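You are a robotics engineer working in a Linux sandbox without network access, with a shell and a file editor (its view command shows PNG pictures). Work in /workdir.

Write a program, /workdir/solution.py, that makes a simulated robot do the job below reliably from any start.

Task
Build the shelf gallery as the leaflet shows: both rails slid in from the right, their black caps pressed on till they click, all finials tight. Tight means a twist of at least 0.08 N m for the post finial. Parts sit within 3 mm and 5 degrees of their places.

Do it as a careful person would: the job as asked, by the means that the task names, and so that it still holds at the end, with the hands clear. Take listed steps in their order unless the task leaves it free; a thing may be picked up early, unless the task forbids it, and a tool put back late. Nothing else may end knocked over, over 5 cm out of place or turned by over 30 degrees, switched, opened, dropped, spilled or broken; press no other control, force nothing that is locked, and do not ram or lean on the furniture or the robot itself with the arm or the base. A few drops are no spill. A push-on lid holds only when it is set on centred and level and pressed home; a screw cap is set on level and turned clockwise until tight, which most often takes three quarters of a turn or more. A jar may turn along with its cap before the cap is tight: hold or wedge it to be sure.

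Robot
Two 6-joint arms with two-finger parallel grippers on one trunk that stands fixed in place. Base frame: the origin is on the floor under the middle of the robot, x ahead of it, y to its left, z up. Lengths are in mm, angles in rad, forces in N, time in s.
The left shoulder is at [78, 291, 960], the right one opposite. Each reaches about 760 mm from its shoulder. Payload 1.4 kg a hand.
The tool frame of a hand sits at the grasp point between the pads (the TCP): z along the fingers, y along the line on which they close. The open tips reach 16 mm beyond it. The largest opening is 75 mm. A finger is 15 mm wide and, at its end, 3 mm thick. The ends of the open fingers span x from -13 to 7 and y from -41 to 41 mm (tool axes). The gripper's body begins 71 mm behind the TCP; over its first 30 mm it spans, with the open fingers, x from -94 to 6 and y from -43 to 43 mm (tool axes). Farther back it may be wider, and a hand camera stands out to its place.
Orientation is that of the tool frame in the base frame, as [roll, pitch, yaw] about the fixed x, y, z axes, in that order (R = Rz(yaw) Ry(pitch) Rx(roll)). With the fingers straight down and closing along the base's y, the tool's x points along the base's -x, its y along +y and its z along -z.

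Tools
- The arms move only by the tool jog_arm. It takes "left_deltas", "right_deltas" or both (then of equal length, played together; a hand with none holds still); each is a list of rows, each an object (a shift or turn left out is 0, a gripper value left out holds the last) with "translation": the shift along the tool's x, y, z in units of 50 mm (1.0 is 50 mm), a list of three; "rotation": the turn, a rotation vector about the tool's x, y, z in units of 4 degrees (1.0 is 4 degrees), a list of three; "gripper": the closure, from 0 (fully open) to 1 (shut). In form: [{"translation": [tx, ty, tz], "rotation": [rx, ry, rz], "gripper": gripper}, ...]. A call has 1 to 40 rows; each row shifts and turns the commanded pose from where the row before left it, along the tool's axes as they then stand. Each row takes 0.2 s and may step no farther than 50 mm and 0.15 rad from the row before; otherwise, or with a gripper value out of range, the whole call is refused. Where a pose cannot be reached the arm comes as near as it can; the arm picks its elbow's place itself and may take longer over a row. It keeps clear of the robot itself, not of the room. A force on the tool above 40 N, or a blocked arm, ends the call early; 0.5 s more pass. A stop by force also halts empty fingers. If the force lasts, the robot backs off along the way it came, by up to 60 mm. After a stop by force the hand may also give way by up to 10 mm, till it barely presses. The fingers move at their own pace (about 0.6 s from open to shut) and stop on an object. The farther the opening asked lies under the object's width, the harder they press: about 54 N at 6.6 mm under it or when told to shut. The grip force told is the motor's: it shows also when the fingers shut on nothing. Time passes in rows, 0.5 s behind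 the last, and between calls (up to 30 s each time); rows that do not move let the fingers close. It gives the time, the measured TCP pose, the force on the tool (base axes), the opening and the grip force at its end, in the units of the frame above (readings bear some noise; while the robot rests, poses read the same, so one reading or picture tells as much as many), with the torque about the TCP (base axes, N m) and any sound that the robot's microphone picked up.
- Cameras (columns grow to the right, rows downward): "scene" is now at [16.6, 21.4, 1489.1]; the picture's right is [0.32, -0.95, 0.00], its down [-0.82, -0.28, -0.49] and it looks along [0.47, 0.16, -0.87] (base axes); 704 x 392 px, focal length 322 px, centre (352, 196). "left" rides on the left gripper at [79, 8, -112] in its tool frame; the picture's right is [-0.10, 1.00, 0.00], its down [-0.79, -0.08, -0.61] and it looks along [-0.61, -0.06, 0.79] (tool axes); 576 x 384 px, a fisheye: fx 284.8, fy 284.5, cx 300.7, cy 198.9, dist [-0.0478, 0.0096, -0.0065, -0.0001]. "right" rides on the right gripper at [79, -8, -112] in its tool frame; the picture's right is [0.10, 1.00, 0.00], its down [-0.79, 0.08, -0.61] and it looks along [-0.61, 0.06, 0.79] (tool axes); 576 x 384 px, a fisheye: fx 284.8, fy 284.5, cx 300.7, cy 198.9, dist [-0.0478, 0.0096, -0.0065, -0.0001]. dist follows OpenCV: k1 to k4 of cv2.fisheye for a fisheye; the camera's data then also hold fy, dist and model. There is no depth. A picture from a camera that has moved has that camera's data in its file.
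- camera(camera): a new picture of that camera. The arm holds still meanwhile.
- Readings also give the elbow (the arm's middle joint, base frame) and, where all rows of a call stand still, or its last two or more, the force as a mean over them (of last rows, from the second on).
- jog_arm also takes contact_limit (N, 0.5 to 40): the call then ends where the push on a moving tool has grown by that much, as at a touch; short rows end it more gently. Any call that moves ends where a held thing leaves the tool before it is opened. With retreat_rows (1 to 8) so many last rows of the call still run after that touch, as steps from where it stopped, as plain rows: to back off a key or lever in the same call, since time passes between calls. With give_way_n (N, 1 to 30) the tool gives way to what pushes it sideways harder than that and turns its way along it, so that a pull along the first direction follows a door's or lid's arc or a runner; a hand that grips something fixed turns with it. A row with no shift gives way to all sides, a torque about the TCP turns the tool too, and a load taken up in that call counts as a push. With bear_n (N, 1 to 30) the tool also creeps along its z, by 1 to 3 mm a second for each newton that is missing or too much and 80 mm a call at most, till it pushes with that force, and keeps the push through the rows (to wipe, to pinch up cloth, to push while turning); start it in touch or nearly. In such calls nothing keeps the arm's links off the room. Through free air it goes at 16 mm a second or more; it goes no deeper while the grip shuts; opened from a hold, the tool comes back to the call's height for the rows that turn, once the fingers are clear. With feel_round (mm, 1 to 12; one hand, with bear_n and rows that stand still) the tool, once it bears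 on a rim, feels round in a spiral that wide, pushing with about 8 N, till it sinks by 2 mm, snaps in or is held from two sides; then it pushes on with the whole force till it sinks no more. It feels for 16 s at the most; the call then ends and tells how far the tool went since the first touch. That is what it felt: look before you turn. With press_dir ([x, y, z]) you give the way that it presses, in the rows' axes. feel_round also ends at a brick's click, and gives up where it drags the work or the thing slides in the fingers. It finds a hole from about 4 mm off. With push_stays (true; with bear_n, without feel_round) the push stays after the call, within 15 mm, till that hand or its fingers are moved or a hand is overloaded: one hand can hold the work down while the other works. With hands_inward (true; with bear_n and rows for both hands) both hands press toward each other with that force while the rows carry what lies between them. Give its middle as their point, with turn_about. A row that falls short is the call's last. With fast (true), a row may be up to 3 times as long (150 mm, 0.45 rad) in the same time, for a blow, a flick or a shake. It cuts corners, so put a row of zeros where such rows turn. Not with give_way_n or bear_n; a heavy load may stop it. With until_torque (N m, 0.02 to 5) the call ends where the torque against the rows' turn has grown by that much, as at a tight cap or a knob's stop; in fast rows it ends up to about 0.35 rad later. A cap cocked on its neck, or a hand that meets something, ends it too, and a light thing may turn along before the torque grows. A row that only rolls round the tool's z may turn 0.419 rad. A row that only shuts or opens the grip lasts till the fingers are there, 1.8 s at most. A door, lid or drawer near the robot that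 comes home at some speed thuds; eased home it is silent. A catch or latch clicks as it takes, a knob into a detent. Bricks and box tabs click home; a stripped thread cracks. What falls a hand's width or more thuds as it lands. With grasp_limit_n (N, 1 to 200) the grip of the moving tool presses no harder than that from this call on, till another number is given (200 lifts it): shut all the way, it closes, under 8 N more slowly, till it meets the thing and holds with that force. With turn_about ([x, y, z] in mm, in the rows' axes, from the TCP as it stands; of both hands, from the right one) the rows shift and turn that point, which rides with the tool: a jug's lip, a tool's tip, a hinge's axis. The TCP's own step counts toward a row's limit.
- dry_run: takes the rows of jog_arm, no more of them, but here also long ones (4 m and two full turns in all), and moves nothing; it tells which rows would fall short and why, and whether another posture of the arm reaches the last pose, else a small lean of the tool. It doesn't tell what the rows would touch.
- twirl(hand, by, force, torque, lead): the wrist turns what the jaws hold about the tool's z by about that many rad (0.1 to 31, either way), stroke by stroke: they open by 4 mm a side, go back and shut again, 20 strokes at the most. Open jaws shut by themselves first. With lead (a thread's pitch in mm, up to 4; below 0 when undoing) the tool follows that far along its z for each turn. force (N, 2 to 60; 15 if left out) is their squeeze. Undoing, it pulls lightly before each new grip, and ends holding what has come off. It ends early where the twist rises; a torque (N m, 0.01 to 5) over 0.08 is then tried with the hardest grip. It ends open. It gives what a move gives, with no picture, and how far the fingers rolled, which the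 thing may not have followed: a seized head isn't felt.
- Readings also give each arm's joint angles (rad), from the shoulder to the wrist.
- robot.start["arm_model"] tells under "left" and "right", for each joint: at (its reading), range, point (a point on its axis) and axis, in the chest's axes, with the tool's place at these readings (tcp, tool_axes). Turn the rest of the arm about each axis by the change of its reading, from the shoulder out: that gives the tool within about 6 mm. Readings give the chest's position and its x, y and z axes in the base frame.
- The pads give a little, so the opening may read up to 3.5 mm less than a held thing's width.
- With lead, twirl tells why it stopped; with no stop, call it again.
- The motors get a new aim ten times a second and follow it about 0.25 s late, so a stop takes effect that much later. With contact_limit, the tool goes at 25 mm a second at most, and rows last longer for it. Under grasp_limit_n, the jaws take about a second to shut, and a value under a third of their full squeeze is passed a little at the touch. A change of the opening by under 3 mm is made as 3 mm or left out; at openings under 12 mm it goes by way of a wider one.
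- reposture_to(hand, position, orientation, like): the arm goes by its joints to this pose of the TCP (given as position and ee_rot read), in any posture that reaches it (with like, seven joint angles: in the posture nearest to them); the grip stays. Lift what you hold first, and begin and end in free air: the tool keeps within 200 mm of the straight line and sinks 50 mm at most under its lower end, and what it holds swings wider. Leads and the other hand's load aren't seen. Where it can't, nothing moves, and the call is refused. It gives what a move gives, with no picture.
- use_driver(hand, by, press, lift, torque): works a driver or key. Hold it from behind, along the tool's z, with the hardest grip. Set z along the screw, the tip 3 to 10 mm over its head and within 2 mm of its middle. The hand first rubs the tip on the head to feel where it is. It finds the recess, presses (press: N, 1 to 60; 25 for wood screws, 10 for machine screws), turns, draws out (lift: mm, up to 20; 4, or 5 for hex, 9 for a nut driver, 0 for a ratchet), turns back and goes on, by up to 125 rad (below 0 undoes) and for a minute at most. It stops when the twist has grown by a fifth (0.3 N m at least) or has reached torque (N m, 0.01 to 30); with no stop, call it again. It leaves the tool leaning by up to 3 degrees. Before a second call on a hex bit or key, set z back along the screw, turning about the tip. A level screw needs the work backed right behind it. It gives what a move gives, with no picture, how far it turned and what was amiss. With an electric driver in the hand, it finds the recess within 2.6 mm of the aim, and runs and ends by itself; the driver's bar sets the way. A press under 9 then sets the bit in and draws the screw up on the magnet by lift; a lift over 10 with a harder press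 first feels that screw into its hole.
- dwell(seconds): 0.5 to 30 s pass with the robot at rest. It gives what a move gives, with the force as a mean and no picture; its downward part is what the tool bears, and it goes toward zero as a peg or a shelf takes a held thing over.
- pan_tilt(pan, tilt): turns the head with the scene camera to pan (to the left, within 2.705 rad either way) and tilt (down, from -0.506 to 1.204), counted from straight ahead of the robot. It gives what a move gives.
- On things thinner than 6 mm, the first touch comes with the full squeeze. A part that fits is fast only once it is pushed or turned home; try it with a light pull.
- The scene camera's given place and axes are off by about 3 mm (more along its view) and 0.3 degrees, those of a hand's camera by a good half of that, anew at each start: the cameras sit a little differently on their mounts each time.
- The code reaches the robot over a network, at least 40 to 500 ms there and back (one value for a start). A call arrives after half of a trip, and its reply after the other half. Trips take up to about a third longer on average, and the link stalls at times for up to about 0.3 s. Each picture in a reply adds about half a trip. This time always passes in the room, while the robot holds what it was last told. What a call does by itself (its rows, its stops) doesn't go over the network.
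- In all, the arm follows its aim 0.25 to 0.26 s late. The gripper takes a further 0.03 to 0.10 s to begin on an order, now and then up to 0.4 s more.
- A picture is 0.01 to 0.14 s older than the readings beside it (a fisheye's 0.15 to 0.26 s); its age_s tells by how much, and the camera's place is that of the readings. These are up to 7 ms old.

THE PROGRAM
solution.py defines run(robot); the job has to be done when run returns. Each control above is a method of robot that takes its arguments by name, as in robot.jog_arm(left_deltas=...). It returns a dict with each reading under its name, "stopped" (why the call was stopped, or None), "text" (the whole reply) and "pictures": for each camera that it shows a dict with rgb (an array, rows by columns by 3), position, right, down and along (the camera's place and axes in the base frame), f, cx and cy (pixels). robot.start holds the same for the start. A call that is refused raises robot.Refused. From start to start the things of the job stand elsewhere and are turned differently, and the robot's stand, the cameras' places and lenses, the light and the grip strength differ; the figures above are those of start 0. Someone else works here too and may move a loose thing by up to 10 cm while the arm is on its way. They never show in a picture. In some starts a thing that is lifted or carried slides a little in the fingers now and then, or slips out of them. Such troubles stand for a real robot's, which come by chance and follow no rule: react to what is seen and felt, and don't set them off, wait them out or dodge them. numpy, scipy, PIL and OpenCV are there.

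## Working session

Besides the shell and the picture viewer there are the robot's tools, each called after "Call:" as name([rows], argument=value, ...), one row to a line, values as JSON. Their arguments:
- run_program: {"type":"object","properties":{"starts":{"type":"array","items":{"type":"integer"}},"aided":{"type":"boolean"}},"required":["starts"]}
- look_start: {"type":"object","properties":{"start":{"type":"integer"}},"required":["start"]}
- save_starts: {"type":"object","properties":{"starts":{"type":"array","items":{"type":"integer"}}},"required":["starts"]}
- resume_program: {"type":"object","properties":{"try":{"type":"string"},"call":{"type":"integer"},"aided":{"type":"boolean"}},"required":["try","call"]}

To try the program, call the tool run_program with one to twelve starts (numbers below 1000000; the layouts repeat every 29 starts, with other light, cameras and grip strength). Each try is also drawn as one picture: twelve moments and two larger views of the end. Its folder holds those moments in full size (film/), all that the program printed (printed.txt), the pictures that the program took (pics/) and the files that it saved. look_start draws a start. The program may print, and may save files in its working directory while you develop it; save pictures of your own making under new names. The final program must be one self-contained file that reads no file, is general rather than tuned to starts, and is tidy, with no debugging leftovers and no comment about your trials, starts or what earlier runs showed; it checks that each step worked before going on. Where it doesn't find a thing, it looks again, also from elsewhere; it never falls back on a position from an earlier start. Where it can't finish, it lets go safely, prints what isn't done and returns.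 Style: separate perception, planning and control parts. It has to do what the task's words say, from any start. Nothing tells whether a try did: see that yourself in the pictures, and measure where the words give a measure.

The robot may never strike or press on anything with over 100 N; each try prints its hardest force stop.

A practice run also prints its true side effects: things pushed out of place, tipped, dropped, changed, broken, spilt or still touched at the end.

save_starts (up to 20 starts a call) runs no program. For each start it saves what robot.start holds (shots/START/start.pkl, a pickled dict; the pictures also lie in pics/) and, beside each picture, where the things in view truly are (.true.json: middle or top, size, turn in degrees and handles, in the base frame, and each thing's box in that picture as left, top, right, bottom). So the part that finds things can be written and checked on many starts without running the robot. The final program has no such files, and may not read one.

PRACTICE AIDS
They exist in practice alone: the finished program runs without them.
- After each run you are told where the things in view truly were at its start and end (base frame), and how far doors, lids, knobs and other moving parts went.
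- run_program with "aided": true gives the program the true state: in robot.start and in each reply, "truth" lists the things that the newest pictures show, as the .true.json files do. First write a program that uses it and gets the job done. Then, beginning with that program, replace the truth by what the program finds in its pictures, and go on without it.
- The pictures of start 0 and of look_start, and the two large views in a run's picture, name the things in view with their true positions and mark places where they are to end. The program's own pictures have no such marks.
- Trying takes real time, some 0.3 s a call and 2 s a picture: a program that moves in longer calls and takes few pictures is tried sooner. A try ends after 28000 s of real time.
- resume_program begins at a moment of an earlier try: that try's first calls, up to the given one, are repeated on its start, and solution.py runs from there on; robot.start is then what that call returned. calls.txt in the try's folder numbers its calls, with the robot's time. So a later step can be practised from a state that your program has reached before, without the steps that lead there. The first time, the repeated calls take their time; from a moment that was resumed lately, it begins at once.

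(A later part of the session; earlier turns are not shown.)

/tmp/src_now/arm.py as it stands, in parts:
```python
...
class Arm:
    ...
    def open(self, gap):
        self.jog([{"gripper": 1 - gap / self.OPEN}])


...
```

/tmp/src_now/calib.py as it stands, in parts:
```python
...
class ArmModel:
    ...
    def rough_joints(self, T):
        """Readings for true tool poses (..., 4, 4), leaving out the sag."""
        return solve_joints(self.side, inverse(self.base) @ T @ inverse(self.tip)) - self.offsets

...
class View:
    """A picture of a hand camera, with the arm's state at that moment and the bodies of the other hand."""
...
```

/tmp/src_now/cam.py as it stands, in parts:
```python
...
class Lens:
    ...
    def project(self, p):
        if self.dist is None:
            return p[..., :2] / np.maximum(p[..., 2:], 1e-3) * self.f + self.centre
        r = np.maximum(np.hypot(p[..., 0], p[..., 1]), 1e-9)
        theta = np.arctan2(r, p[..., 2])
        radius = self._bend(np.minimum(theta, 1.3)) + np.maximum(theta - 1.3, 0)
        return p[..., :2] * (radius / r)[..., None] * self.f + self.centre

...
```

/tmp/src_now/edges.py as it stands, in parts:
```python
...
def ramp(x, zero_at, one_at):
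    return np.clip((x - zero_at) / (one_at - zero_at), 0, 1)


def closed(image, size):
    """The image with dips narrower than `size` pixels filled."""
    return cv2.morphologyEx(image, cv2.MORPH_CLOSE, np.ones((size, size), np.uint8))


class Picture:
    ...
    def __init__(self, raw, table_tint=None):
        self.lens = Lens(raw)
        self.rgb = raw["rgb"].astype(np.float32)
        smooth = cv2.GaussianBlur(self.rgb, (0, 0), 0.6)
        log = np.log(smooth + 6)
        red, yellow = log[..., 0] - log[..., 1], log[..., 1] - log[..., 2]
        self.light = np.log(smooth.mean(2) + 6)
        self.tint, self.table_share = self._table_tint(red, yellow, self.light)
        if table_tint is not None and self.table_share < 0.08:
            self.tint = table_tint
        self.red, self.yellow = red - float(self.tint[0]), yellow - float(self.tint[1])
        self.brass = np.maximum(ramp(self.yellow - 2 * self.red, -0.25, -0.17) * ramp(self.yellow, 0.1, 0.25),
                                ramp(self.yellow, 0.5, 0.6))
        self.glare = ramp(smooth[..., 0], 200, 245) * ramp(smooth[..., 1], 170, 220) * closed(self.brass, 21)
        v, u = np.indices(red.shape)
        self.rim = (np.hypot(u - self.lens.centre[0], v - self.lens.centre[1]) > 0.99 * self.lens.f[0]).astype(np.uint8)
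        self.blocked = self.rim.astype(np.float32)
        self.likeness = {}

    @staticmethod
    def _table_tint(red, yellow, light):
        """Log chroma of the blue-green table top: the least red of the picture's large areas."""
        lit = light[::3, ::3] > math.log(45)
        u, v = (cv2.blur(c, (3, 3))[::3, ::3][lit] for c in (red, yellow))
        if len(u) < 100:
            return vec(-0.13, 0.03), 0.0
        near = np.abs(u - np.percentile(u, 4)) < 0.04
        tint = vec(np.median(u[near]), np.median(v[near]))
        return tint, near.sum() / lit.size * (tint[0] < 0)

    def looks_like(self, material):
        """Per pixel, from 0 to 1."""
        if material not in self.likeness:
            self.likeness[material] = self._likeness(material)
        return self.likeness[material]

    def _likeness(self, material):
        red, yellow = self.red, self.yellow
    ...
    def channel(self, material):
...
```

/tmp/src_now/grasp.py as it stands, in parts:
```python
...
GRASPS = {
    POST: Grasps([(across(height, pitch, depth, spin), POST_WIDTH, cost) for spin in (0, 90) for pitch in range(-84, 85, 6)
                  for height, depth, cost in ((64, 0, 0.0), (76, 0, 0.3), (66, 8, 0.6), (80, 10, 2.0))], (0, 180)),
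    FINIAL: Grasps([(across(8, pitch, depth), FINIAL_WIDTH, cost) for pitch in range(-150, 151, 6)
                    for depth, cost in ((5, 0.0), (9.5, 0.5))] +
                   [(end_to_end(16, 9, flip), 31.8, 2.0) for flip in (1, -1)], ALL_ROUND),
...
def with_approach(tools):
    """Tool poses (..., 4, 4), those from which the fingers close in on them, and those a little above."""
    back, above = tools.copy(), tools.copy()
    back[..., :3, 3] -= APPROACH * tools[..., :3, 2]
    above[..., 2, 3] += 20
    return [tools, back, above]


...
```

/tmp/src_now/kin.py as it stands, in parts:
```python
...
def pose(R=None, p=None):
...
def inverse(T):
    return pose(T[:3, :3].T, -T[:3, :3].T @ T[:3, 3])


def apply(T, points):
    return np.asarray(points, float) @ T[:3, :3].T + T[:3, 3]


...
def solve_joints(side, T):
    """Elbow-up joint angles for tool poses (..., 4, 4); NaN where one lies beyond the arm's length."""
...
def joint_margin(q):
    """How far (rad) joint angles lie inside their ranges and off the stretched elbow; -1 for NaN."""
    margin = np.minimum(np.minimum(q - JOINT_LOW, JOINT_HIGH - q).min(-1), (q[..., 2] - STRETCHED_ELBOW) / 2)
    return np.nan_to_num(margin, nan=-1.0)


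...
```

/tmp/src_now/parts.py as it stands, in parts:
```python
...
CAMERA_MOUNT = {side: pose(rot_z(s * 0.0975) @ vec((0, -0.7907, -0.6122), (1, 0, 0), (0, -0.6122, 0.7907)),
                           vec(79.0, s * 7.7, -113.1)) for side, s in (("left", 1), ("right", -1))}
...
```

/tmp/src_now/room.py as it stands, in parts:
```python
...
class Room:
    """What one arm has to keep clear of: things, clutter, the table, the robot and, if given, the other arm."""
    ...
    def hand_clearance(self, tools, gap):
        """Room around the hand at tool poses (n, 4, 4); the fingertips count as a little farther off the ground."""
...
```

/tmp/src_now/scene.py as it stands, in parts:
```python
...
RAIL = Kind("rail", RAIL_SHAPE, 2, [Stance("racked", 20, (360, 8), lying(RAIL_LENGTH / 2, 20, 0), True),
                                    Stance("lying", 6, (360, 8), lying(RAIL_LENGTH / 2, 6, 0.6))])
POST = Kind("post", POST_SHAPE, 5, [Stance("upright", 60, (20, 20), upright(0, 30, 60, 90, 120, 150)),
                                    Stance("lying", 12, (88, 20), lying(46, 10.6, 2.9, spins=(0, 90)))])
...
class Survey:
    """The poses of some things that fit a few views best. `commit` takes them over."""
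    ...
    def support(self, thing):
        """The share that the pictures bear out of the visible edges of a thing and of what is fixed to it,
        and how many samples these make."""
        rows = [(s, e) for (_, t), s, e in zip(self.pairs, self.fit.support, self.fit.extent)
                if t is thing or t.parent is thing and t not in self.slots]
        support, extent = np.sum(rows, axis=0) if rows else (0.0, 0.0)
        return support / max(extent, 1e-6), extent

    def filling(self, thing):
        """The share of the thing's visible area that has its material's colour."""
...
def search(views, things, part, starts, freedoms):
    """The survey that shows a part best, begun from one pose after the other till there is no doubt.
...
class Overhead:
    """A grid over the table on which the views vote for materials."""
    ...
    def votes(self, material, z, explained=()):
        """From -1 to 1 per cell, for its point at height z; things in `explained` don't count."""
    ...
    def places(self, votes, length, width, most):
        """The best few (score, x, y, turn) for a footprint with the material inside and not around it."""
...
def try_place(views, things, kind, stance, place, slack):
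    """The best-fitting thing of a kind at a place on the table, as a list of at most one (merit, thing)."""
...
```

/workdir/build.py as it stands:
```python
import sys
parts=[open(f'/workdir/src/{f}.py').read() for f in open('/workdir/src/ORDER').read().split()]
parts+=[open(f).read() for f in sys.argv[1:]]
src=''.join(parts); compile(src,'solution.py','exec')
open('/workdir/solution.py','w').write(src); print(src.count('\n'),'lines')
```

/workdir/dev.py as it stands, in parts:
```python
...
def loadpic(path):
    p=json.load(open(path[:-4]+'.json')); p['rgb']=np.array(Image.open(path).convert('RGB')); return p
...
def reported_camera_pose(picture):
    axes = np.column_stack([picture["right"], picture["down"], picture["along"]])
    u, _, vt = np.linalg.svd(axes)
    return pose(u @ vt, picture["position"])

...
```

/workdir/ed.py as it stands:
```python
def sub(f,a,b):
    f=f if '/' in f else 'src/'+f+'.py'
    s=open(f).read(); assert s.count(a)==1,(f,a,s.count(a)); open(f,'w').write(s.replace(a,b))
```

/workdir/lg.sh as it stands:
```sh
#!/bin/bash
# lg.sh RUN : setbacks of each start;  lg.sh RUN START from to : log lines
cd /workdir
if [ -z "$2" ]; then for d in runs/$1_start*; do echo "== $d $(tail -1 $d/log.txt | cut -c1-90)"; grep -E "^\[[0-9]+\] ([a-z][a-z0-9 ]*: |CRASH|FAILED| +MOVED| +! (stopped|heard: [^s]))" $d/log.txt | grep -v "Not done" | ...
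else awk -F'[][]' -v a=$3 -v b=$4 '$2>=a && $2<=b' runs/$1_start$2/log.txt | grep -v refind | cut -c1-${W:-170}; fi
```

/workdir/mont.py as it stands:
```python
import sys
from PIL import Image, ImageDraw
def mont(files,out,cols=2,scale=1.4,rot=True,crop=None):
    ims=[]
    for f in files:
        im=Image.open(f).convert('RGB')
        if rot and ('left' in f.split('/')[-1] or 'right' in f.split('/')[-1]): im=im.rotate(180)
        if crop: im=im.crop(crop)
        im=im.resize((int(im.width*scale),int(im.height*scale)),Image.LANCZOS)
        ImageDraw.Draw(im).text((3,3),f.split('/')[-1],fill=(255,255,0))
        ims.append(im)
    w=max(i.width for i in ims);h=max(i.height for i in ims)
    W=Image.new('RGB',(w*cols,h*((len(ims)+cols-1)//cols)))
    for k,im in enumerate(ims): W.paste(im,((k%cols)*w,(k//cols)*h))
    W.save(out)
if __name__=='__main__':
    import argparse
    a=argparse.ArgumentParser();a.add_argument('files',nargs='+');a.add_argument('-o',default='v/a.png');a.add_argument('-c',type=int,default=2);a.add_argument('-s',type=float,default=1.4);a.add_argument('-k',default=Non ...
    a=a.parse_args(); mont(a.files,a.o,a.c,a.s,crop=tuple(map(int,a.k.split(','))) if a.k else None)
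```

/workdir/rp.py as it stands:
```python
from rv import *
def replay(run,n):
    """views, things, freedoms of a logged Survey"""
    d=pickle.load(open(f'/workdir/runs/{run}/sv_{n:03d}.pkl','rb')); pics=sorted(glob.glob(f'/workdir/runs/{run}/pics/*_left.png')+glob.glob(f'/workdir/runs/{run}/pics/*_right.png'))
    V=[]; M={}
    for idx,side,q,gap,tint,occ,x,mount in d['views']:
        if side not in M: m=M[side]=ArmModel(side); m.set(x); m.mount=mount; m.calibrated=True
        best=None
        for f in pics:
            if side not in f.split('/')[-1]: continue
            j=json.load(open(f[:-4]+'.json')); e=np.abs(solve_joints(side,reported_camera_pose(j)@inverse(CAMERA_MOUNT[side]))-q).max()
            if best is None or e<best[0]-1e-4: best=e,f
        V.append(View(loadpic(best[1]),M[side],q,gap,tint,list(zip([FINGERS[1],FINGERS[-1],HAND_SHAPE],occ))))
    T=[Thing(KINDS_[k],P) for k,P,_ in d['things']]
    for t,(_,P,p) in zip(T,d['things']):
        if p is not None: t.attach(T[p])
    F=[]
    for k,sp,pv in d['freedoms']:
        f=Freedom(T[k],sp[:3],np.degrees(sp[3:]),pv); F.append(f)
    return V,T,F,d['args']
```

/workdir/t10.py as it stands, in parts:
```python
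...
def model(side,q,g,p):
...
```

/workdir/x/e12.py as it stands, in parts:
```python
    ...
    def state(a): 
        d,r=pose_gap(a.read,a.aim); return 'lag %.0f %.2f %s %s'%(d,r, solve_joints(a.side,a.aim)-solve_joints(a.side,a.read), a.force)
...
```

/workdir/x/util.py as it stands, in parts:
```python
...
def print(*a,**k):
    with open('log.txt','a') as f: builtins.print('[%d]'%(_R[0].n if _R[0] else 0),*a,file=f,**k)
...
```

```bash
cd /workdir && cp -r src src_bak4 && python - <<'E'
from ed import sub
sub('src/edges.py','''        self.glare = ramp(smooth[..., 0], 200, 245) * ramp(smooth[..., 1], 170, 220) * closed(self.brass, 21)
''','''        self.glare = self._glare(smooth, self.brass)
''')
sub('src/edges.py','''    def looks_like(self, material):''','''    @staticmethod
    def _glare(smooth, brass):
        """Bright spots amid brass, and small burnt-out patches that border on it."""
        bright = ramp(smooth[..., 0], 200, 245) * ramp(smooth[..., 1], 170, 220)
        burnt = cv2.dilate((smooth[..., :2].min(2) > 238).astype(np.uint8), np.ones((5, 5), np.uint8))
        count, labels = cv2.connectedComponents(burnt)
        area, brassy = np.bincount(labels.ravel()), np.bincount(labels.ravel(), brass.ravel())
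        patches = (np.arange(count) > 0) & (area < 4000) & (brassy > 0.03 * area)
        return bright * np.maximum(closed(brass, 21), patches[labels])

    def looks_like(self, material):''')
E
python build.py; cat rv.py | head -30; python - <<'E'
from rp import *
V,T,F,a=replay('036_start41',16)
s=Survey(V,F,T,(12,6,3.5,2.5)); print(s.support(F[0].thing), s.filling(F[0].thing))
import builtins; builtins.print(s.support(F[0].thing), s.filling(F[0].thing), s.fit.x)
E
```

```text
2621 lines
from dev import *
exec(open('/workdir/x/util.py').read())
class FakeArm:
    def __init__(s,side): s.side=side; s.model=ArmModel(side); s.reply=None; s.pose=np.eye(4)
    def note(s,r): pass
class FB: pass
def state(run,name):
    b=FB(); b.arms={k:FakeArm(k) for k in ('left','right')}; load_state(b,f'/workdir/runs/{run}/{name}'); return b
def view(b,run,n,gap=75):
    f=glob.glob(f'/workdir/runs/{run}/pics/{n:03d}_*.png')[0]; sd='left' if 'left' in f.split('/')[-1] else 'right'; raw=loadpic(f)
    return View(raw,b.arms[sd].model,solve_joints(sd,reported_camera_pose(raw)@inverse(CAMERA_MOUNT[sd])),gap,b.arms[sd].table_tint)
def onboard(v,B):
    f=sight_board(v,B,(14,8,4,2.5)); v.camera=B@f.camera_on_board; v.from_base=inverse(v.camera); return f
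def zoom(v,p,half,size,bodies=(),gain=1.2,spacing=2.0):
    c=apply(v.from_base,p); uv=v.lens.project(c); s=size/(2*half*285/np.linalg.norm(c))
    A=np.array([[-s,0,size/2+s*uv[0]],[0,-s,size/2+s*uv[1]]])
    im=cv2.warpAffine(np.clip(v.picture.rgb*gain,0,255).astype('u1'),A,(size,size),flags=cv2.INTER_CUBIC)
    for k,(sh,T) in enumerate(bodies):
        m=EdgeMatches(v.picture,sh,v.from_base@T,[(a,v.from_base@t) for j,(a,t) in enumerate(bodies) if j!=k],2.5,spacing)
        for q in m.uv: cv2.circle(im,tuple(np.round((A@[*q,1])*16).astype(int).tolist()),16,(0,255,255),-1,cv2.LINE_AA,4)
    return im
(np.float64(0.4284385634083542), np.float64(44.68477064641838)) 0.48139322 [-1.7 -1.1 -0.   0.  -0.   0. ]
```

```bash
cd /workdir && cat dev.py | head; python - <<'E'
from rp import *
import builtins
V,T,F,a=replay('036_start41',16)
v=V[0]; p=v.picture
uv=v.lens.project(apply(v.from_base,F[0].thing.middle)).astype(int)
sl=np.s_[uv[1]-30:uv[1]+30,uv[0]-30:uv[0]+30]
builtins.print(p.rgb[uv[1]+8,uv[0]-22:uv[0]+22:2].astype(int).tolist())
ims=[p.rgb[sl].astype('u1')]+[np.dstack([(255*np.clip(c[sl],0,1)).astype('u1')]*3) for c in (p.brass,p.glare,p.channel('brass')/4)]
from PIL import Image
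Image.fromarray(cv2.resize(np.hstack(ims),None,fx=4,fy=4,interpolation=cv2.INTER_NEAREST)).save('v/a.png')
E
```

```text
import sys,json,pickle,glob,os
import numpy as np, cv2
from PIL import Image
np.set_printoptions(precision=3,suppress=True,linewidth=170)
ORDER=open('/workdir/src/ORDER').read().split()
for f in ORDER:
    exec(compile(open(f'/workdir/src/{f}.py').read(),f'/workdir/src/{f}.py','exec'))
def loadpic(path):
    p=json.load(open(path[:-4]+'.json')); p['rgb']=np.array(Image.open(path).convert('RGB')); return p
def boxedges(sx,sy,z0,z1,cx=0,cy=0):
[[103, 110, 104], [104, 109, 103], [106, 110, 102], [106, 108, 98], [210, 214, 208], [221, 226, 226], [221, 226, 228], [224, 224, 218], [177, 166, 140], [158, 147, 126], [202, 198, 186], [191, 181, 155], [101, 89, 53], [215, 214, 187], [223, 228, 215], [223, 227, 215], [225, 229, 209], [156, 158, 132], [74, 75, 63], [77, 79, 73], [74, 78, 72], [73, 77, 73]]
```

View /workdir/v/a.png

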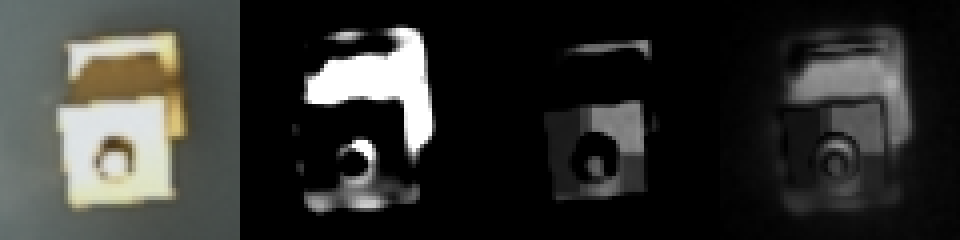

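```bash
cd /workdir && python - <<'E'
from ed import sub
sub('src/edges.py','''        burnt = cv2.dilate((smooth[..., :2].min(2) > 238).astype(np.uint8), np.ones((5, 5), np.uint8))
        count, labels = cv2.connectedComponents(burnt)
''','''        level = smooth[..., :2].min(2)
        burnt = ramp(level / max(np.percentile(level, 99.95), 205), 0.72, 0.88)
        count, labels = cv2.connectedComponents(cv2.dilate((burnt == 1).astype(np.uint8), np.ones((5, 5), np.uint8)))
''')
sub('src/edges.py','''        return bright * np.maximum(closed(brass, 21), patches[labels])''','''        return np.maximum(bright * closed(brass, 21), burnt * patches[labels])''')
E
cat > t40.py <<'E'
from rp import *
import builtins,sys,re
# replay logged sight_lying / sight_held surveys, compare share with the logged one
rows=[]
for run in sys.argv[1:]:
    for l in open(f'runs/{run}/log.txt'):
        m=re.search(r'#(\d+) (sight_lying) \w (\w+) ([\d.]+)/(\d+)',l)
        if m and m[3]!='cap':
            V,T,F,a=replay(run,int(m[1])); s=Survey(V,F,T,(12,6,3.5,2.5)); sh,e=s.support(F[-1].thing)
            rows.append('%s %s>%.2f'%(m[3][0],m[4],sh))
    builtins.print(run,' '.join(rows)); rows=[]
E
python t40.py 036_start41 036_start31 036_start37
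```

```text
036_start41 f 0.85>0.85 p 0.86>0.87 p 0.79>0.79 p 0.83>0.87 p 0.43>0.87 p 0.81>0.81 p 0.27>0.87 p 0.37>0.86 p 0.00>0.00
036_start31 f 0.73>0.73 p 0.80>0.80 p 0.80>0.80 p 0.84>0.84 p 0.84>0.84 p 0.80>0.80 p 0.80>0.81 r 0.54>0.54 r 0.41>0.41 r 0.50>0.49 f 0.77>0.77 f 0.73>0.73 f 0.68>0.68 f 0.74>0.72 f 0.72>0.73 f 0.77>0.78 f 0.80>0.80
036_start37 f 0.84>0.84 p 0.80>0.80 p 0.88>0.88 p 0.87>0.87 p 0.87>0.87 p 0.82>0.82 r 0.74>0.74 r 0.69>0.69 f 0.80>0.80 f 0.90>0.90 f 0.80>0.80 f 0.80>0.80 f 0.86>0.86
```

```bash
cd /workdir && python - <<'E'
from rp import *
import builtins; P=builtins.print
b=state('036_start41','ck_348.pkl')
post=[t for t in b.things if t.kind is POST and t.parent is None][0]; P(post.middle, post.stance.name, np.degrees(math.atan2(post.pose[1,0],post.pose[0,0])))
arm=b.arms['left']; P(np.degrees(arm.model.offsets), arm.model.x[12:15])
room=Room(arm.model,[t for t in b.things if t is not post],b.clutter)
G=GRASPS[POST]; tools=(post.pose@G.tools).reshape(-1,4,4)
st=with_approach(tools)
mg=np.min([joint_margin(arm.model.rough_joints(t)) for t in st],0); cl=np.min([room.hand_clearance(t,32) for t in st],0)
np.set_printoptions(precision=2)
for k in np.argsort(-np.minimum(mg*100,cl))[:10]:
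    P(k//2, 'z',tools[k][:3,2],'x',tools[k][:3,0],'m %.3f cl %.1f'%(mg[k],cl[k]),[np.round(arm.model.rough_joints(t[k]),2) for t in st[:2]])
E
grep -E "sight_lying . rail" runs/036_start31/log.txt | cut -c1-80; cd runs/036_start31; python ../../mont.py $(ls my_*sight_lying_rail.jpg) -o ../../v/a.png -c 3 -s 1
```

```text
[177.3 389.1 741. ] lying 20.191426406511876
[-0.1 -1.   1.4  0.  -0.1 -3.1] [ 2.4 -0.9  0.4]
215 z [-0.19  0.51 -0.84] x [-0.29  0.79  0.54] m 0.457 cl -7.7 [array([-0.36,  0.6 ,  2.59,  0.34, -0.42,  0.83]), array([-0.43,  0.48,  2.54,  0.55, -0.39,  0.76])]
219 z [-0.16  0.42 -0.89] x [-0.31  0.84  0.45] m 0.392 cl -10.2 [array([-0.3 ,  0.5 ,  2.66,  0.27, -0.36,  0.92]), array([-0.36,  0.35,  2.61,  0.49, -0.34,  0.85])]
211 z [-0.22  0.59 -0.78] x [-0.27  0.73  0.62] m 0.528 cl -10.4 [array([-0.41,  0.71,  2.51,  0.42, -0.46,  0.74]), array([-0.48,  0.6 ,  2.45,  0.61, -0.43,  0.67])]
213 z [-0.19  0.51 -0.84] x [-0.29  0.79  0.54] m 0.429 cl -10.9 [array([-0.32,  0.64,  2.61,  0.26, -0.43,  0.87]), array([-0.4 ,  0.5 ,  2.57,  0.48, -0.4 ,  0.79])]
210 z [-0.22  0.59 -0.78] x [-0.27  0.73  0.62] m 0.477 cl -11.5 [array([-0.35,  0.7 ,  2.56,  0.35, -0.49,  0.8 ]), array([-0.43,  0.59,  2.51,  0.56, -0.45,  0.72])]
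223 z [-0.12  0.33 -0.94] x [-0.32  0.88  0.35] m 0.328 cl -12.8 [array([-0.22,  0.4 ,  2.73,  0.22, -0.29,  1.02]), array([-0.28,  0.23,  2.68,  0.45, -0.28,  0.96])]
214 z [-0.19  0.51 -0.84] x [-0.29  0.79  0.54] m 0.409 cl -12.9 [array([-0.29,  0.59,  2.64,  0.27, -0.44,  0.9 ]), array([-0.37,  0.46,  2.59,  0.49, -0.41,  0.81])]
217 z [-0.16  0.42 -0.89] x [-0.31  0.84  0.45] m 0.366 cl -13.1 [array([-0.26,  0.54,  2.68,  0.19, -0.37,  0.96]), array([-0.33,  0.38,  2.64,  0.42, -0.35,  0.89])]
212 z [-0.19  0.51 -0.84] x [-0.29  0.79  0.54] m 0.392 cl -15.0 [array([-0.26,  0.63,  2.65,  0.21, -0.45,  0.93]), array([-0.35,  0.48,  2.61,  0.44, -0.42,  0.84])]
218 z [-0.16  0.42 -0.89] x [-0.31  0.84  0.45] m 0.349 cl -15.3 [array([-0.23,  0.49,  2.7 ,  0.21, -0.38,  0.99]), array([-0.3 ,  0.33,  2.66,  0.45, -0.36,  0.92])]
[416]     #28 sight_lying r rail 0.54/138 [ 1.5 -0.1 -0.5  0.1  0.  -0.3] cams
[527]     #42 sight_lying r rail 0.41/136 [ 0.1  0.   0.6 -0.  -0.1 -0. ] cams
[609]     #45 sight_lying r rail 0.50/139 [ 0.9 -0.  -0.1  0.   0.  -0.3] cams
```

View /workdir/v/a.png

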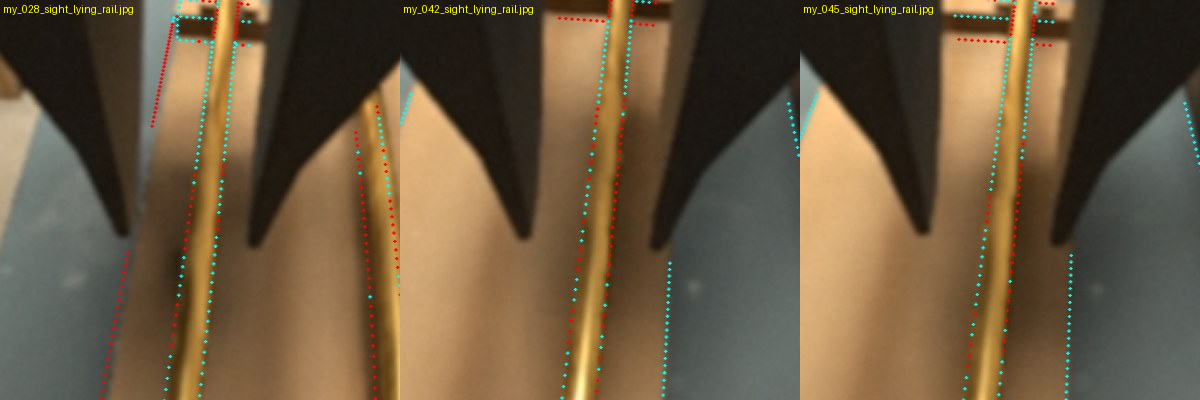

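```bash
cd /workdir && W=190 ./lg.sh 036 37 790 1045 | grep -vE "sight_in_seat|turned" | head -50
```

```text
[821]   inspect finial 4 0.2 TRUE [-0.5  0.2 -0. ] yaw 55 tilt 0 board [443.0, 186.0]
[821] DONE finial 4 t=1847 TRUE [-0.5  0.2 -0. ] yaw 55 tilt 0 board [443.0, 186.0]
[821]   take finial lying [478.  -38.6 738.9] left lean 18 (np.float64(20.4),)
[826]     #64 sight_lying l finial 0.80/39 [-0.1 -2.2  0.5  0.  -0.   0.5] cams
[833]    grip [-0.1 -1.1  0.6  0.2 -0.1  0.2] gap 19.7
[834] finial 3: no clear way for the left arm
[834] SETBACK in <lambda> fit_finial set_on_stud travel
[837] finial 3: no clear way for the left arm
[837] SETBACK in <lambda> fit_finial set_on_stud travel
[849]   set down finial lying [334.9 -72.1 740. ]
[920] SURVEY {'board': 1, 'post holder': 1, 'rail rest': 1, 'cap rest': 1, 'rail': 2, 'post': 5, 'finial': 5, 'cap': 2} board [453.4 186.3] -88.2
[920]   take finial lying [337.9 -69.4 739.7] left lean 24 (np.float64(20.4),)
[924]     #67 sight_lying l finial 0.80/36 [-2.4 -0.8  0.9 -0.   0.  -1.1] cams
[930]    grip [-1.4  0.1  0.4 -0.1 -0.3  0.2] gap 20.0
[939]     #68 sight_held l board 0.76/555 [-0.1 -0.9 -0.9  0.1  0.5 -0.3] finial 0.77/23 [ 1.2  0.2 -2.4 -0.   1.   0.4] cams
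[939]     # held err [ 1.3 -0.5  1.2]
[947]     #69 sight_held l board 0.76/576 [-0.3  0.1 -0.   0.1  0.4  0.2] finial 0.80/22 [ 0.6  0.  -1.   0.1  1.5  0.3] cams
[947]     # held err [ 2.1 -1.   2.7]
[947]    set on [ 1.2  2.4 11.6]
[957]     #70 sight_held l board 0.77/597 [ 0.4  0.4 -0.2  0.1  0.5  0.1] finial 0.82/22 [-0.2 -0.  -0.2  0.2  1.   0.4] cams
[957]     # held err [ 2.7 -2.   2.8]
[957]    set on [ 0.6 -0.7  8.8]
[967]     #71 sight_held l board 0.75/595 [ 0.8  0.1 -0.1  0.2  0.5  0.1] finial 0.84/22 [ 0.  -0.1 -0.   0.1  0.2  0.2] cams
[967]     # held err [ 2.2 -1.7  3. ]
[967]    set on [-0.7 -0.5  9. ]
[970] finial 3: the finial does not go over its stud
[970] SETBACK in <lambda> fit_finial set_on_stud
[1009] SURVEY {'board': 1, 'post holder': 0, 'rail rest': 1, 'cap rest': 0, 'rail': 2, 'post': 5, 'finial': 5, 'cap': 2} board [454.4 185.9] -88.3
[1017]     #74 sight_held l board 0.77/547 [-1.  -0.1 -0.5  0.1  0.4 -0.1] finial 0.86/22 [ 0.5 -0.1 -0.3  0.1 -0.3  0. ] cams
[1017]     # held err [ 2.  -2.   3.7]
[1025]     #75 sight_held l board 0.77/584 [-0.7  0.6  0.2  0.1  0.4  0.4] finial 0.83/22 [ 0.1  0.1 -0.2 -0.   0.1 -0.1] cams
[1025]     # held err [ 2.2 -1.9  3.3]
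[1025]    set on [-0.6  1.5 12.2]
[1032]     #76 sight_held l board 0.75/568 [-0.3  0.9 -0.1  0.2  0.2  0.3] finial 0.83/22 [ 0.   0.  -0.  -0.   0.2 -0. ] cams
[1032]     # held err [ 2.1 -1.5  3.5]
[1032]    set on [-0.6  1.9 12.5]
[1039]     #77 sight_held l board 0.75/563 [-0.2 -0.7  0.3  0.2  0.2  0. ] finial 0.87/22 [-0.1  0.   0.1 -0.  -0.1 -0.1] cams
[1039]     # held err [ 2.  -2.2  3.5]
[1039]    set on [-0.6  2.3 12.5]
[1042] finial 3: the finial does not go over its stud
[1042] SETBACK in <lambda> fit_finial set_on_stud
```

```bash
cd /workdir && W=170 ./lg.sh 036 34 395 800 | grep -vE "sight_in_seat" | head -48; tail -5 runs/036_start29/log.txt | cut -c1-200; tail -3 runs/036_start29/printed.txt; tail -2 runs/036_start29/calls.txt | cut -c1-200
```

```text
[396]     #25 sight_lying l post 0.81/103 [-1.   1.6 -0.5 -0.1 -0.   0.4] cams
[400]    grip [-0.3  0.5  0.7 -0.1  0.2 -0.1] gap 15.6
[413]     #26 sight_held l board 0.81/495 [ 1.7 -0.6  0.3  0.   0.4 -0.2] post 0.66/159 [-0.4 -0.2 -1.4 -0.2  1.   0.4] cams 5.9
[413]     # held err [-0.1  0.9  0.6]
[418]    post [-3.   3.4  3.8  0.8  0.9  0.2]
[425]   inspect post 5 0.1 TRUE [-0.3 -0.6  0.4] yaw 0 tilt 0 board [549.0, 174.0]
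[425] DONE post 5 t=743 TRUE [-0.3 -0.6  0.4] yaw 0 tilt 0 board [549.0, 174.0]
[425]   take rail racked [348.5 195.5 749.8] left lean 8 (np.float64(7.8),)
[433]     #29 sight_lying l rail 0.52/163 [ 0.4 -1.8 -0.2  0.   0.  -0.5] cams
[437]    grip [ 0.2  0.3  0.1 -0.1 -0.2  0.2] gap 7.2
[440]    ! stopped in row 34 (left hand): the held thing left the tool; the commanded pose is now the measured one
[442] lower rail: the rail slipped out of the fingers
[442] SETBACK in <lambda> fit_rail thread_rail travel try_travel swing2 swing glide jog
[519] SURVEY {'board': 1, 'post holder': 1, 'rail rest': 1, 'cap rest': 1, 'rail': 2, 'post': 5, 'finial': 5, 'cap': 2} board [572.2 258.8] 124.4
[519]   take rail racked [428.9 127.5 741.8] left lean 8 (np.float64(7.8),)
[523]     #32 sight_lying l rail 0.86/140 [ 1.8  0.8 -0.9  0.  -0.1 -0. ] cams
[528]    grip [ 0.1  0.5 -0.1 -0.  -0.1 -0. ] gap 7.2
[545]     #33 sight_held l board 0.72/698 [-1.3  0.1  2.7  0.   0.2  0.1] rail 0.67/194 [ 0.6  0.2  3.2  0.  -0.3 -0.3] cams 2.9 1.1
[545]     # held err [ 0.7 -1.9 -0.3]
[560]   inspect lower rail 158.6 TRUE [158.7   1.6  -0.2] yaw -90 tilt 90 board [575.0, 266.0]
[564]     #39 gauge l board 0.84/57 [ 1.5 -2.4  1.8  0.2  0.2  0.2] cams
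[579]   inspect lower rail 0.2 TRUE [ 0.3  0.2 -0.2] yaw -90 tilt 90 board [575.0, 266.0]
[579] DONE lower rail t=1050 TRUE [ 0.3  0.2 -0.2] yaw -90 tilt 90 board [575.0, 266.0]
[579]   take cap lying [344.8 416.2 746.7] left lean 10 (34.0, 26.0)
[583]     #43 sight_lying l cap 0.87/28 [-0.4 -0.  -0.1 -0.  -0.   1.2] cams
[590]    grip [-2.7  1.  -0.  -0.1 -0.1  0.2] gap 39.3
[596]    grip [ 0.3  0.2 -1.4  0.   0.3  0.1] gap 39.0
[599]    grip [-0.7  0.7 -3.9 -0.1 -0.1 -0. ] gap 38.7
[602]    grip [-1.7  0.6 -6.4 -0.  -0.2 -0. ] gap 23.1
[616]   set down cap lying [295.9 -79.1 738.3]
[616] cap of the lower rail: a cap had to be drawn nearer first
[616] SETBACK in <lambda> fit_cap fetch
[691] SURVEY {'board': 1, 'post holder': 1, 'rail rest': 1, 'cap rest': 1, 'rail': 2, 'post': 5, 'finial': 5, 'cap': 2} board [572.3 259.2] 124.4
[691]   take cap lying [397.8 418.8 746.6] left lean 40 (34.0, 26.0)
[695]     #46 sight_lying l cap 0.58/20 [-8.8 -1.1 -2.  -0.  -0.  -1.1] cams
[695]    MOVED cap 9.0 [ 1.9  9.  -0.6  1.1  0.  -0. ]
[700]    grip [-1.3  0.6  0.5 -0.2 -0.1 -0.1] gap 39.0
[706]    grip [-1.2  0.4 -1.  -0.3  0.3  0.1] gap 39.0
[709]    grip [-1.5 -0.2 -2.4 -0.3  0.3  0.1] gap 39.0
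[712]    grip [-3.8 -0.3 -3.4 -0.3  0.1  0.1] gap 39.0
[716] cap of the lower rail: the fingers missed the cap
[716] SETBACK in <lambda> fit_cap fetch <genexpr> haul take2 take
[794] SURVEY {'board': 1, 'post holder': 1, 'rail rest': 1, 'cap rest': 1, 'rail': 2, 'post': 5, 'finial': 5, 'cap': 2} board [572.8 259.1] 124.5
[794]   take cap lying [295.1 -82.3 738.3] right lean 10 (34.0, 26.0)
[798]     #49 sight_lying r cap 0.07/29 [ 1.7  7.6  0.4  0.  -0.  -2.1] cams
[798]    MOVED cap 7.8 [-0.3  7.5  3.4  2.1 -0.   0. ]
[798] cap of the lower rail: the cap is not where it was
[798] SETBACK in <lambda> fit_cap fetch <genexpr> haul take2 take
[208]    ! stopped in row 8 (left hand): the held thing left the tool; the commanded pose is now the measured one
[210] post 3: the post slipped out of the fingers
[210] SETBACK in <lambda> fit_post travel try_travel swing2 swing glide jog
[288]     #13 refind_board r board 0.90/910 [-2.1  0.6  0.   0.1  0.1 -0.6] cams 0.8 0.3 1.4 1.4 0.2
[288]     #14 refind_board r board 0.90/910 [ 4.9 -1.   0.7  0.1  0.1 -2.7] cams 0.5 0.4 0.9 0.9 0.1
287 405.8 s reposture_to
288 405.9 s camera
```

```bash
cd /workdir && ls runs/036_start34/ | grep -vE "^(my_|sv_)"; ls runs/036_start34/film; grep -E "SURVEY" runs/036_start34/log.txt | cut -c1-8,115-; sed -n 436,443p runs/036_start34/calls.txt; grep -n "DONE post" runs/036_start34/log.txt | cut -c1-100
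```

```text
calls.txt
ck_1083.pkl
ck_131.pkl
ck_268.pkl
ck_299.pkl
ck_332.pkl
ck_36.pkl
ck_363.pkl
ck_392.pkl
ck_425.pkl
ck_579.pkl
film
film.png
log.txt
pics
printed.txt
solution.py
00_0s.png
01_51s.png
02_116s.png
03_171s.png
04_270s.png
05_419s.png
06_661s.png
07_865s.png
08_1088s.png
09_1272s.png
10_1569s.png
11_1915s.png
[36] SUR: 2} board [553.7 165. ] 108.4
[131] SU': 2} board [554.1 164.6] 108.1
[268] SU': 2} board [548.7 166.2] 107.5
[519] SU': 2} board [572.2 258.8] 124.4
[691] SU': 2} board [572.3 259.2] 124.4
[794] SU': 2} board [572.8 259.1] 124.5
[876] SU': 2} board [573.3 260. ] 124.2
[975] SU': 2} board [572.2 259.4] 124.5
[1072] Sp': 2} board [572.3 260. ] 124.5
436 768.6 s jog_arm
437 769.8 s jog_arm
438 771.8 s jog_arm
439 772.2 s dry_run
440 779.8 s jog_arm
441 780.8 s reposture_to
442 781.7 s reposture_to
443 782.9 s jog_arm
35:[299] DONE post 1 t=503 TRUE [ 0.  -0.8  0.4] yaw 0 tilt 0 board [549.0, 174.0]
45:[332] DONE post 2 t=568 TRUE [ 0.  -0.5  0.4] yaw 0 tilt 0 board [549.0, 174.0]
55:[363] DONE post 3 t=628 TRUE [ 0.  -0.2  0.4] yaw 0 tilt 0 board [549.0, 174.0]
65:[392] DONE post 4 t=684 TRUE [0.  0.1 0.4] yaw 0 tilt 0 board [549.0, 174.0]
75:[425] DONE post 5 t=743 TRUE [-0.3 -0.6  0.4] yaw 0 tilt 0 board [549.0, 174.0]
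```

```bash
cd /workdir && python mont.py runs/036_start34/film/06_661s.png runs/036_start34/film/07_865s.png -o v/a.png -c 2 -s 0.9; python - <<'E'
from rp import *
import builtins; P=builtins.print
b=state('036_start34','ck_425.pkl')
for t in b.things: P(t.kind.name,t.middle,t.pose[:3,2] if t.kind is RAIL else '')
E
```

```text
board [545.6 167.  742. ] 
post holder [500.7 500.7 743.7] 
rail rest [342.1  -6.7 739.6] 
cap rest [371.6 415.2 734.2] 
rail [316.1  -7.3 750.4] [-0.1  1.   0. ]
rail [348.5 195.5 749.8] [-0.1  1.  -0. ]
post [636.5  27.8 784.5] 
post [588.5 180.4 784.7] 
post [612.5 104.1 784.8] 
post [564.6 256.8 784.9] 
post [540.6 333.1 784.7] 
finial [ 502.1 -377.3  741. ] 
finial [ 363.6 -232.4  741.8] 
finial [ 498.6 -204.1  740.6] 
finial [506.7 -85.2 740.7] 
finial [ 596.8 -130.5  740.1] 
cap [345.6 415.3 746.4] 
cap [396.1 415.4 746.6] 
```

View /workdir/v/a.png

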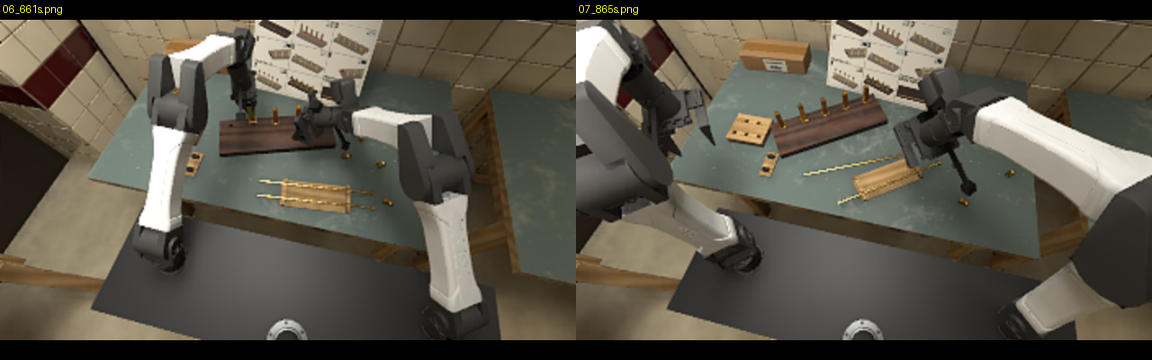

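```bash
cd /workdir && cat > rs.py <<'E'
from rp import *
import builtins,re; P=builtins.print
def tour_views(run,b,last,count=17):
    """views of the tour that ended at call `last`"""
    cams=[int(l.split()[0]) for l in open(f'/workdir/runs/{run}/calls.txt') if l.strip().endswith('camera') ]
    pics=sorted(f for f in glob.glob(f'/workdir/runs/{run}/pics/*.png') if not f.split('/')[-1].startswith('000'))
    assert len(pics)==len(cams),(len(pics),len(cams))
    V=[]
    for c,f in [e for e in zip(cams,pics) if e[0]<=last][-count:]:
        sd='left' if 'left' in f.split('/')[-1] else 'right'; raw=loadpic(f)
        V.append(View(raw,b.arms[sd].model,solve_joints(sd,reported_camera_pose(raw)@inverse(CAMERA_MOUNT[sd])),75,b.arms[sd].table_tint))
    return V
E
head -3 runs/036_start34/calls.txt; ls runs/036_start34/pics | wc -l; grep -c camera runs/036_start34/calls.txt; python - <<'E'
from rs import *
for ck in (36,131,268):
    b=state('036_start34','ck_%d.pkl'%ck); P(ck,[(t.middle,t.pose[:2,2]) for t in b.things if t.kind is RAIL])
E
```

```text
1 2.5 s jog_arm
2 4.8 s jog_arm
3 5.1 s camera
408
201
36 [(array([318.1,  -7.9, 746.1]), array([-0.1,  1. ])), (array([366.4,  -1.7, 749.9]), array([-0.1,  1. ]))]
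131 [(array([315.7,  -6.4, 751.1]), array([-0.1,  1. ])), (array([317.9,  -6.4, 745.6]), array([-0.1,  1. ]))]
268 [(array([316.1,  -7.3, 750.4]), array([-0.1,  1. ])), (array([348.5, 195.5, 749.8]), array([-0.1,  1. ]))]
```

```bash
cd /workdir && python - <<'E'
from rs import *
b=state('036_start34','ck_268.pkl'); V=tour_views('036_start34',b,268)
things=[t for t in b.things if t.kind.top is not None]
ov=Overhead(V,(200,-300),(480,420),2.0)
vt=ov.votes('brass',750.)
P(ov.places(vt,360,8,5))
from PIL import Image
im=cv2.resize(((vt[::-1,::-1]+1)*127).astype('u1'),None,fx=2.5,fy=2.5)
v=V[9]; a=np.clip(v.picture.rgb,0,255).astype('u1')[::-1,::-1]; br=np.dstack([(255*v.picture.looks_like('brass')).astype('u1')[::-1,::-1]]*3)
top=np.hstack([a,br]); im=np.dstack([im]*3); im=np.pad(im,((0,0),(0,top.shape[1]-im.shape[1]),(0,0)))
Image.fromarray(np.vstack([top,im])).save('v/a.png')
E
```

```text
[(np.float64(0.34568262100219727), np.float64(380.0), np.float64(6.0), np.float64(2.199114857512855)), (np.float64(0.21553224325180054), np.float64(364.0), np.float64(10.0), np.float64(1.6493361431346414)), (np.float64(0.20071323215961456), np.float64(314.0), np.float64(6.0), np.float64(1.6493361431346414))]
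```

View /workdir/v/a.png

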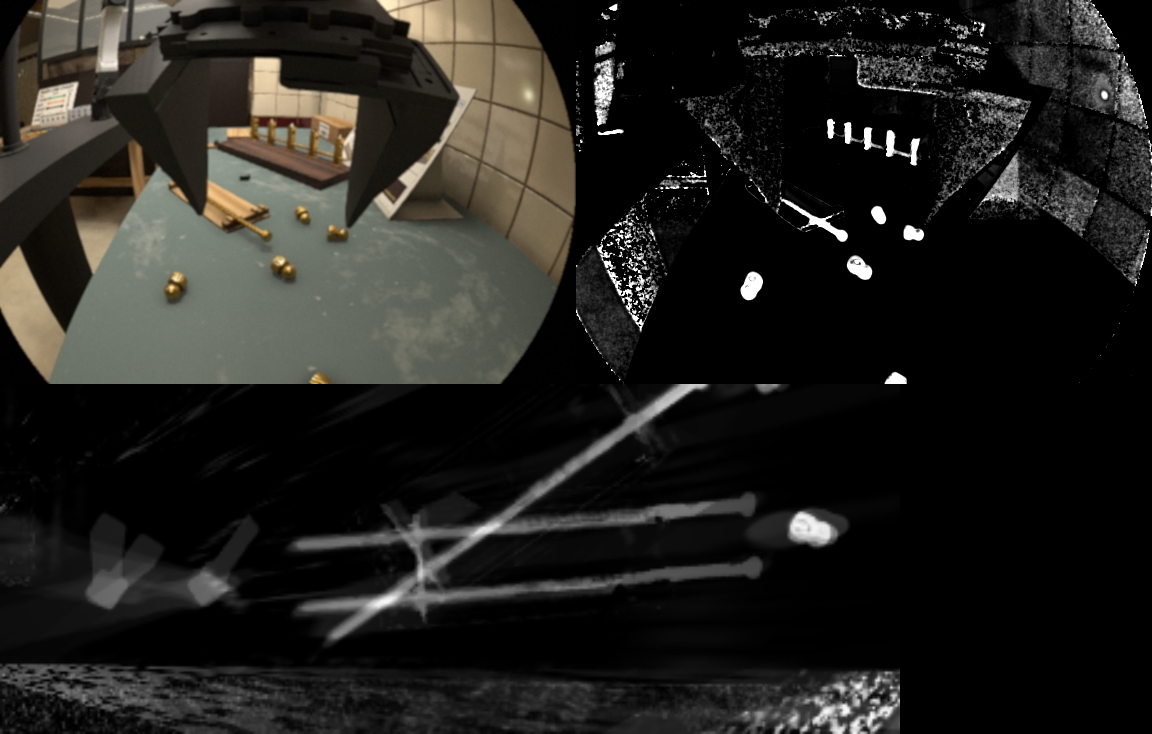

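```bash
cd /workdir && ls runs/036_start34/pics | grep png | awk 'NR%12==1' | tr '\n' ' '; ls -l --time-style=full-iso runs/036_start34/pics | grep png | awk 'NR%25==1{print $7,$9}'; cat runs/036_start34/pics/050_*.json | tr -d ' \n' | cut -c1-600
```

```text
000_left.png 028_right.png 094_left.png 1042_left.png 1112_right.png 134_right.png 204_left.png 285_right.png 359_left.png 429_left.png 517_left.png 570_right.png 688_left.png 740_right.png 818_left.png 877_left.png 929_right.png 00:00:00.000000000 000_left.png
00:00:00.000000000 099_left.png
00:00:00.000000000 1120_right.png
00:00:00.000000000 243_left.png
00:00:00.000000000 379_left.png
00:00:00.000000000 542_right.png
00:00:00.000000000 712_left.png
00:00:00.000000000 849_right.png
00:00:00.000000000 986_left.pngcat: 'runs/036_start34/pics/050_*.json': No such file or directory
```

```bash
cd /workdir && cat > rs.py <<'E'
from rp import *
import builtins,re; P=builtins.print
def tour_views(run,b,last,count=17):
    """views of the tour that ended at call `last`"""
    pics=sorted((int(f.split('/')[-1].split('_')[0]),f) for f in glob.glob(f'/workdir/runs/{run}/pics/*.png'))
    first=[int(l.split()[0]) for l in open(f'/workdir/runs/{run}/calls.txt') if l.strip().endswith('camera') and int(l.split()[0])<=last][-count:]
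    V=[]; off=pics[3][0]-3 if pics[3][0]<10 else 0
    cams=[int(l.split()[0]) for l in open(f'/workdir/runs/{run}/calls.txt') if l.strip().endswith('camera')]
    for c,(n,f) in zip(cams,pics[3:]):
        if c in first:
            sd='left' if 'left' in f.split('/')[-1] else 'right'; raw=loadpic(f)
            V.append(View(raw,b.arms[sd].model,solve_joints(sd,reported_camera_pose(raw)@inverse(CAMERA_MOUNT[sd])),75,b.arms[sd].table_tint))
    return V
E
python - <<'E'
from rs import *
b=state('036_start34','ck_268.pkl'); V=tour_views('036_start34',b,268)
things=[t for t in b.things if t.kind.top is not None]
ov=Overhead(V,(200,-300),(480,420),2.0)
vt=ov.votes('brass',750.)
P(np.array(ov.places(vt,360,8,5)))
for pl in ov.places(vt,360,8,5):
    for m,t in try_place(V,things,RAIL,RAIL.stances[0],pl,1.0): P('%.2f'%m,t.middle,t.pose[:3,2])
from PIL import Image
im=cv2.resize(((vt[::-1,::-1]+1)*127).astype('u1'),None,fx=2.5,fy=2.5)
v=V[1]; a=np.clip(v.picture.rgb,0,255).astype('u1')[::-1,::-1]; br=np.dstack([(60*v.picture.channel('brass').clip(0,4)).astype('u1')[::-1,::-1]]*3)
top=np.hstack([a,br]); im=np.dstack([im]*3); im=np.pad(im,((0,0),(0,top.shape[1]-im.shape[1]),(0,0)))
Image.fromarray(np.vstack([top,im])).save('v/a.png')
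E
```

```text
[[  0.8 316.   -8.    1.6]
 [  0.8 366.   -2.    1.6]
 [  0.2 340.  206.    1.7]]
0.60 [316.1  -6.8 750.3] [-0.1  1.   0. ]
0.57 [364.7  -1.4 750.5] [-0.1  1.   0. ]
0.54 [347.5 206.8 750. ] [-0.1  1.  -0. ]
```

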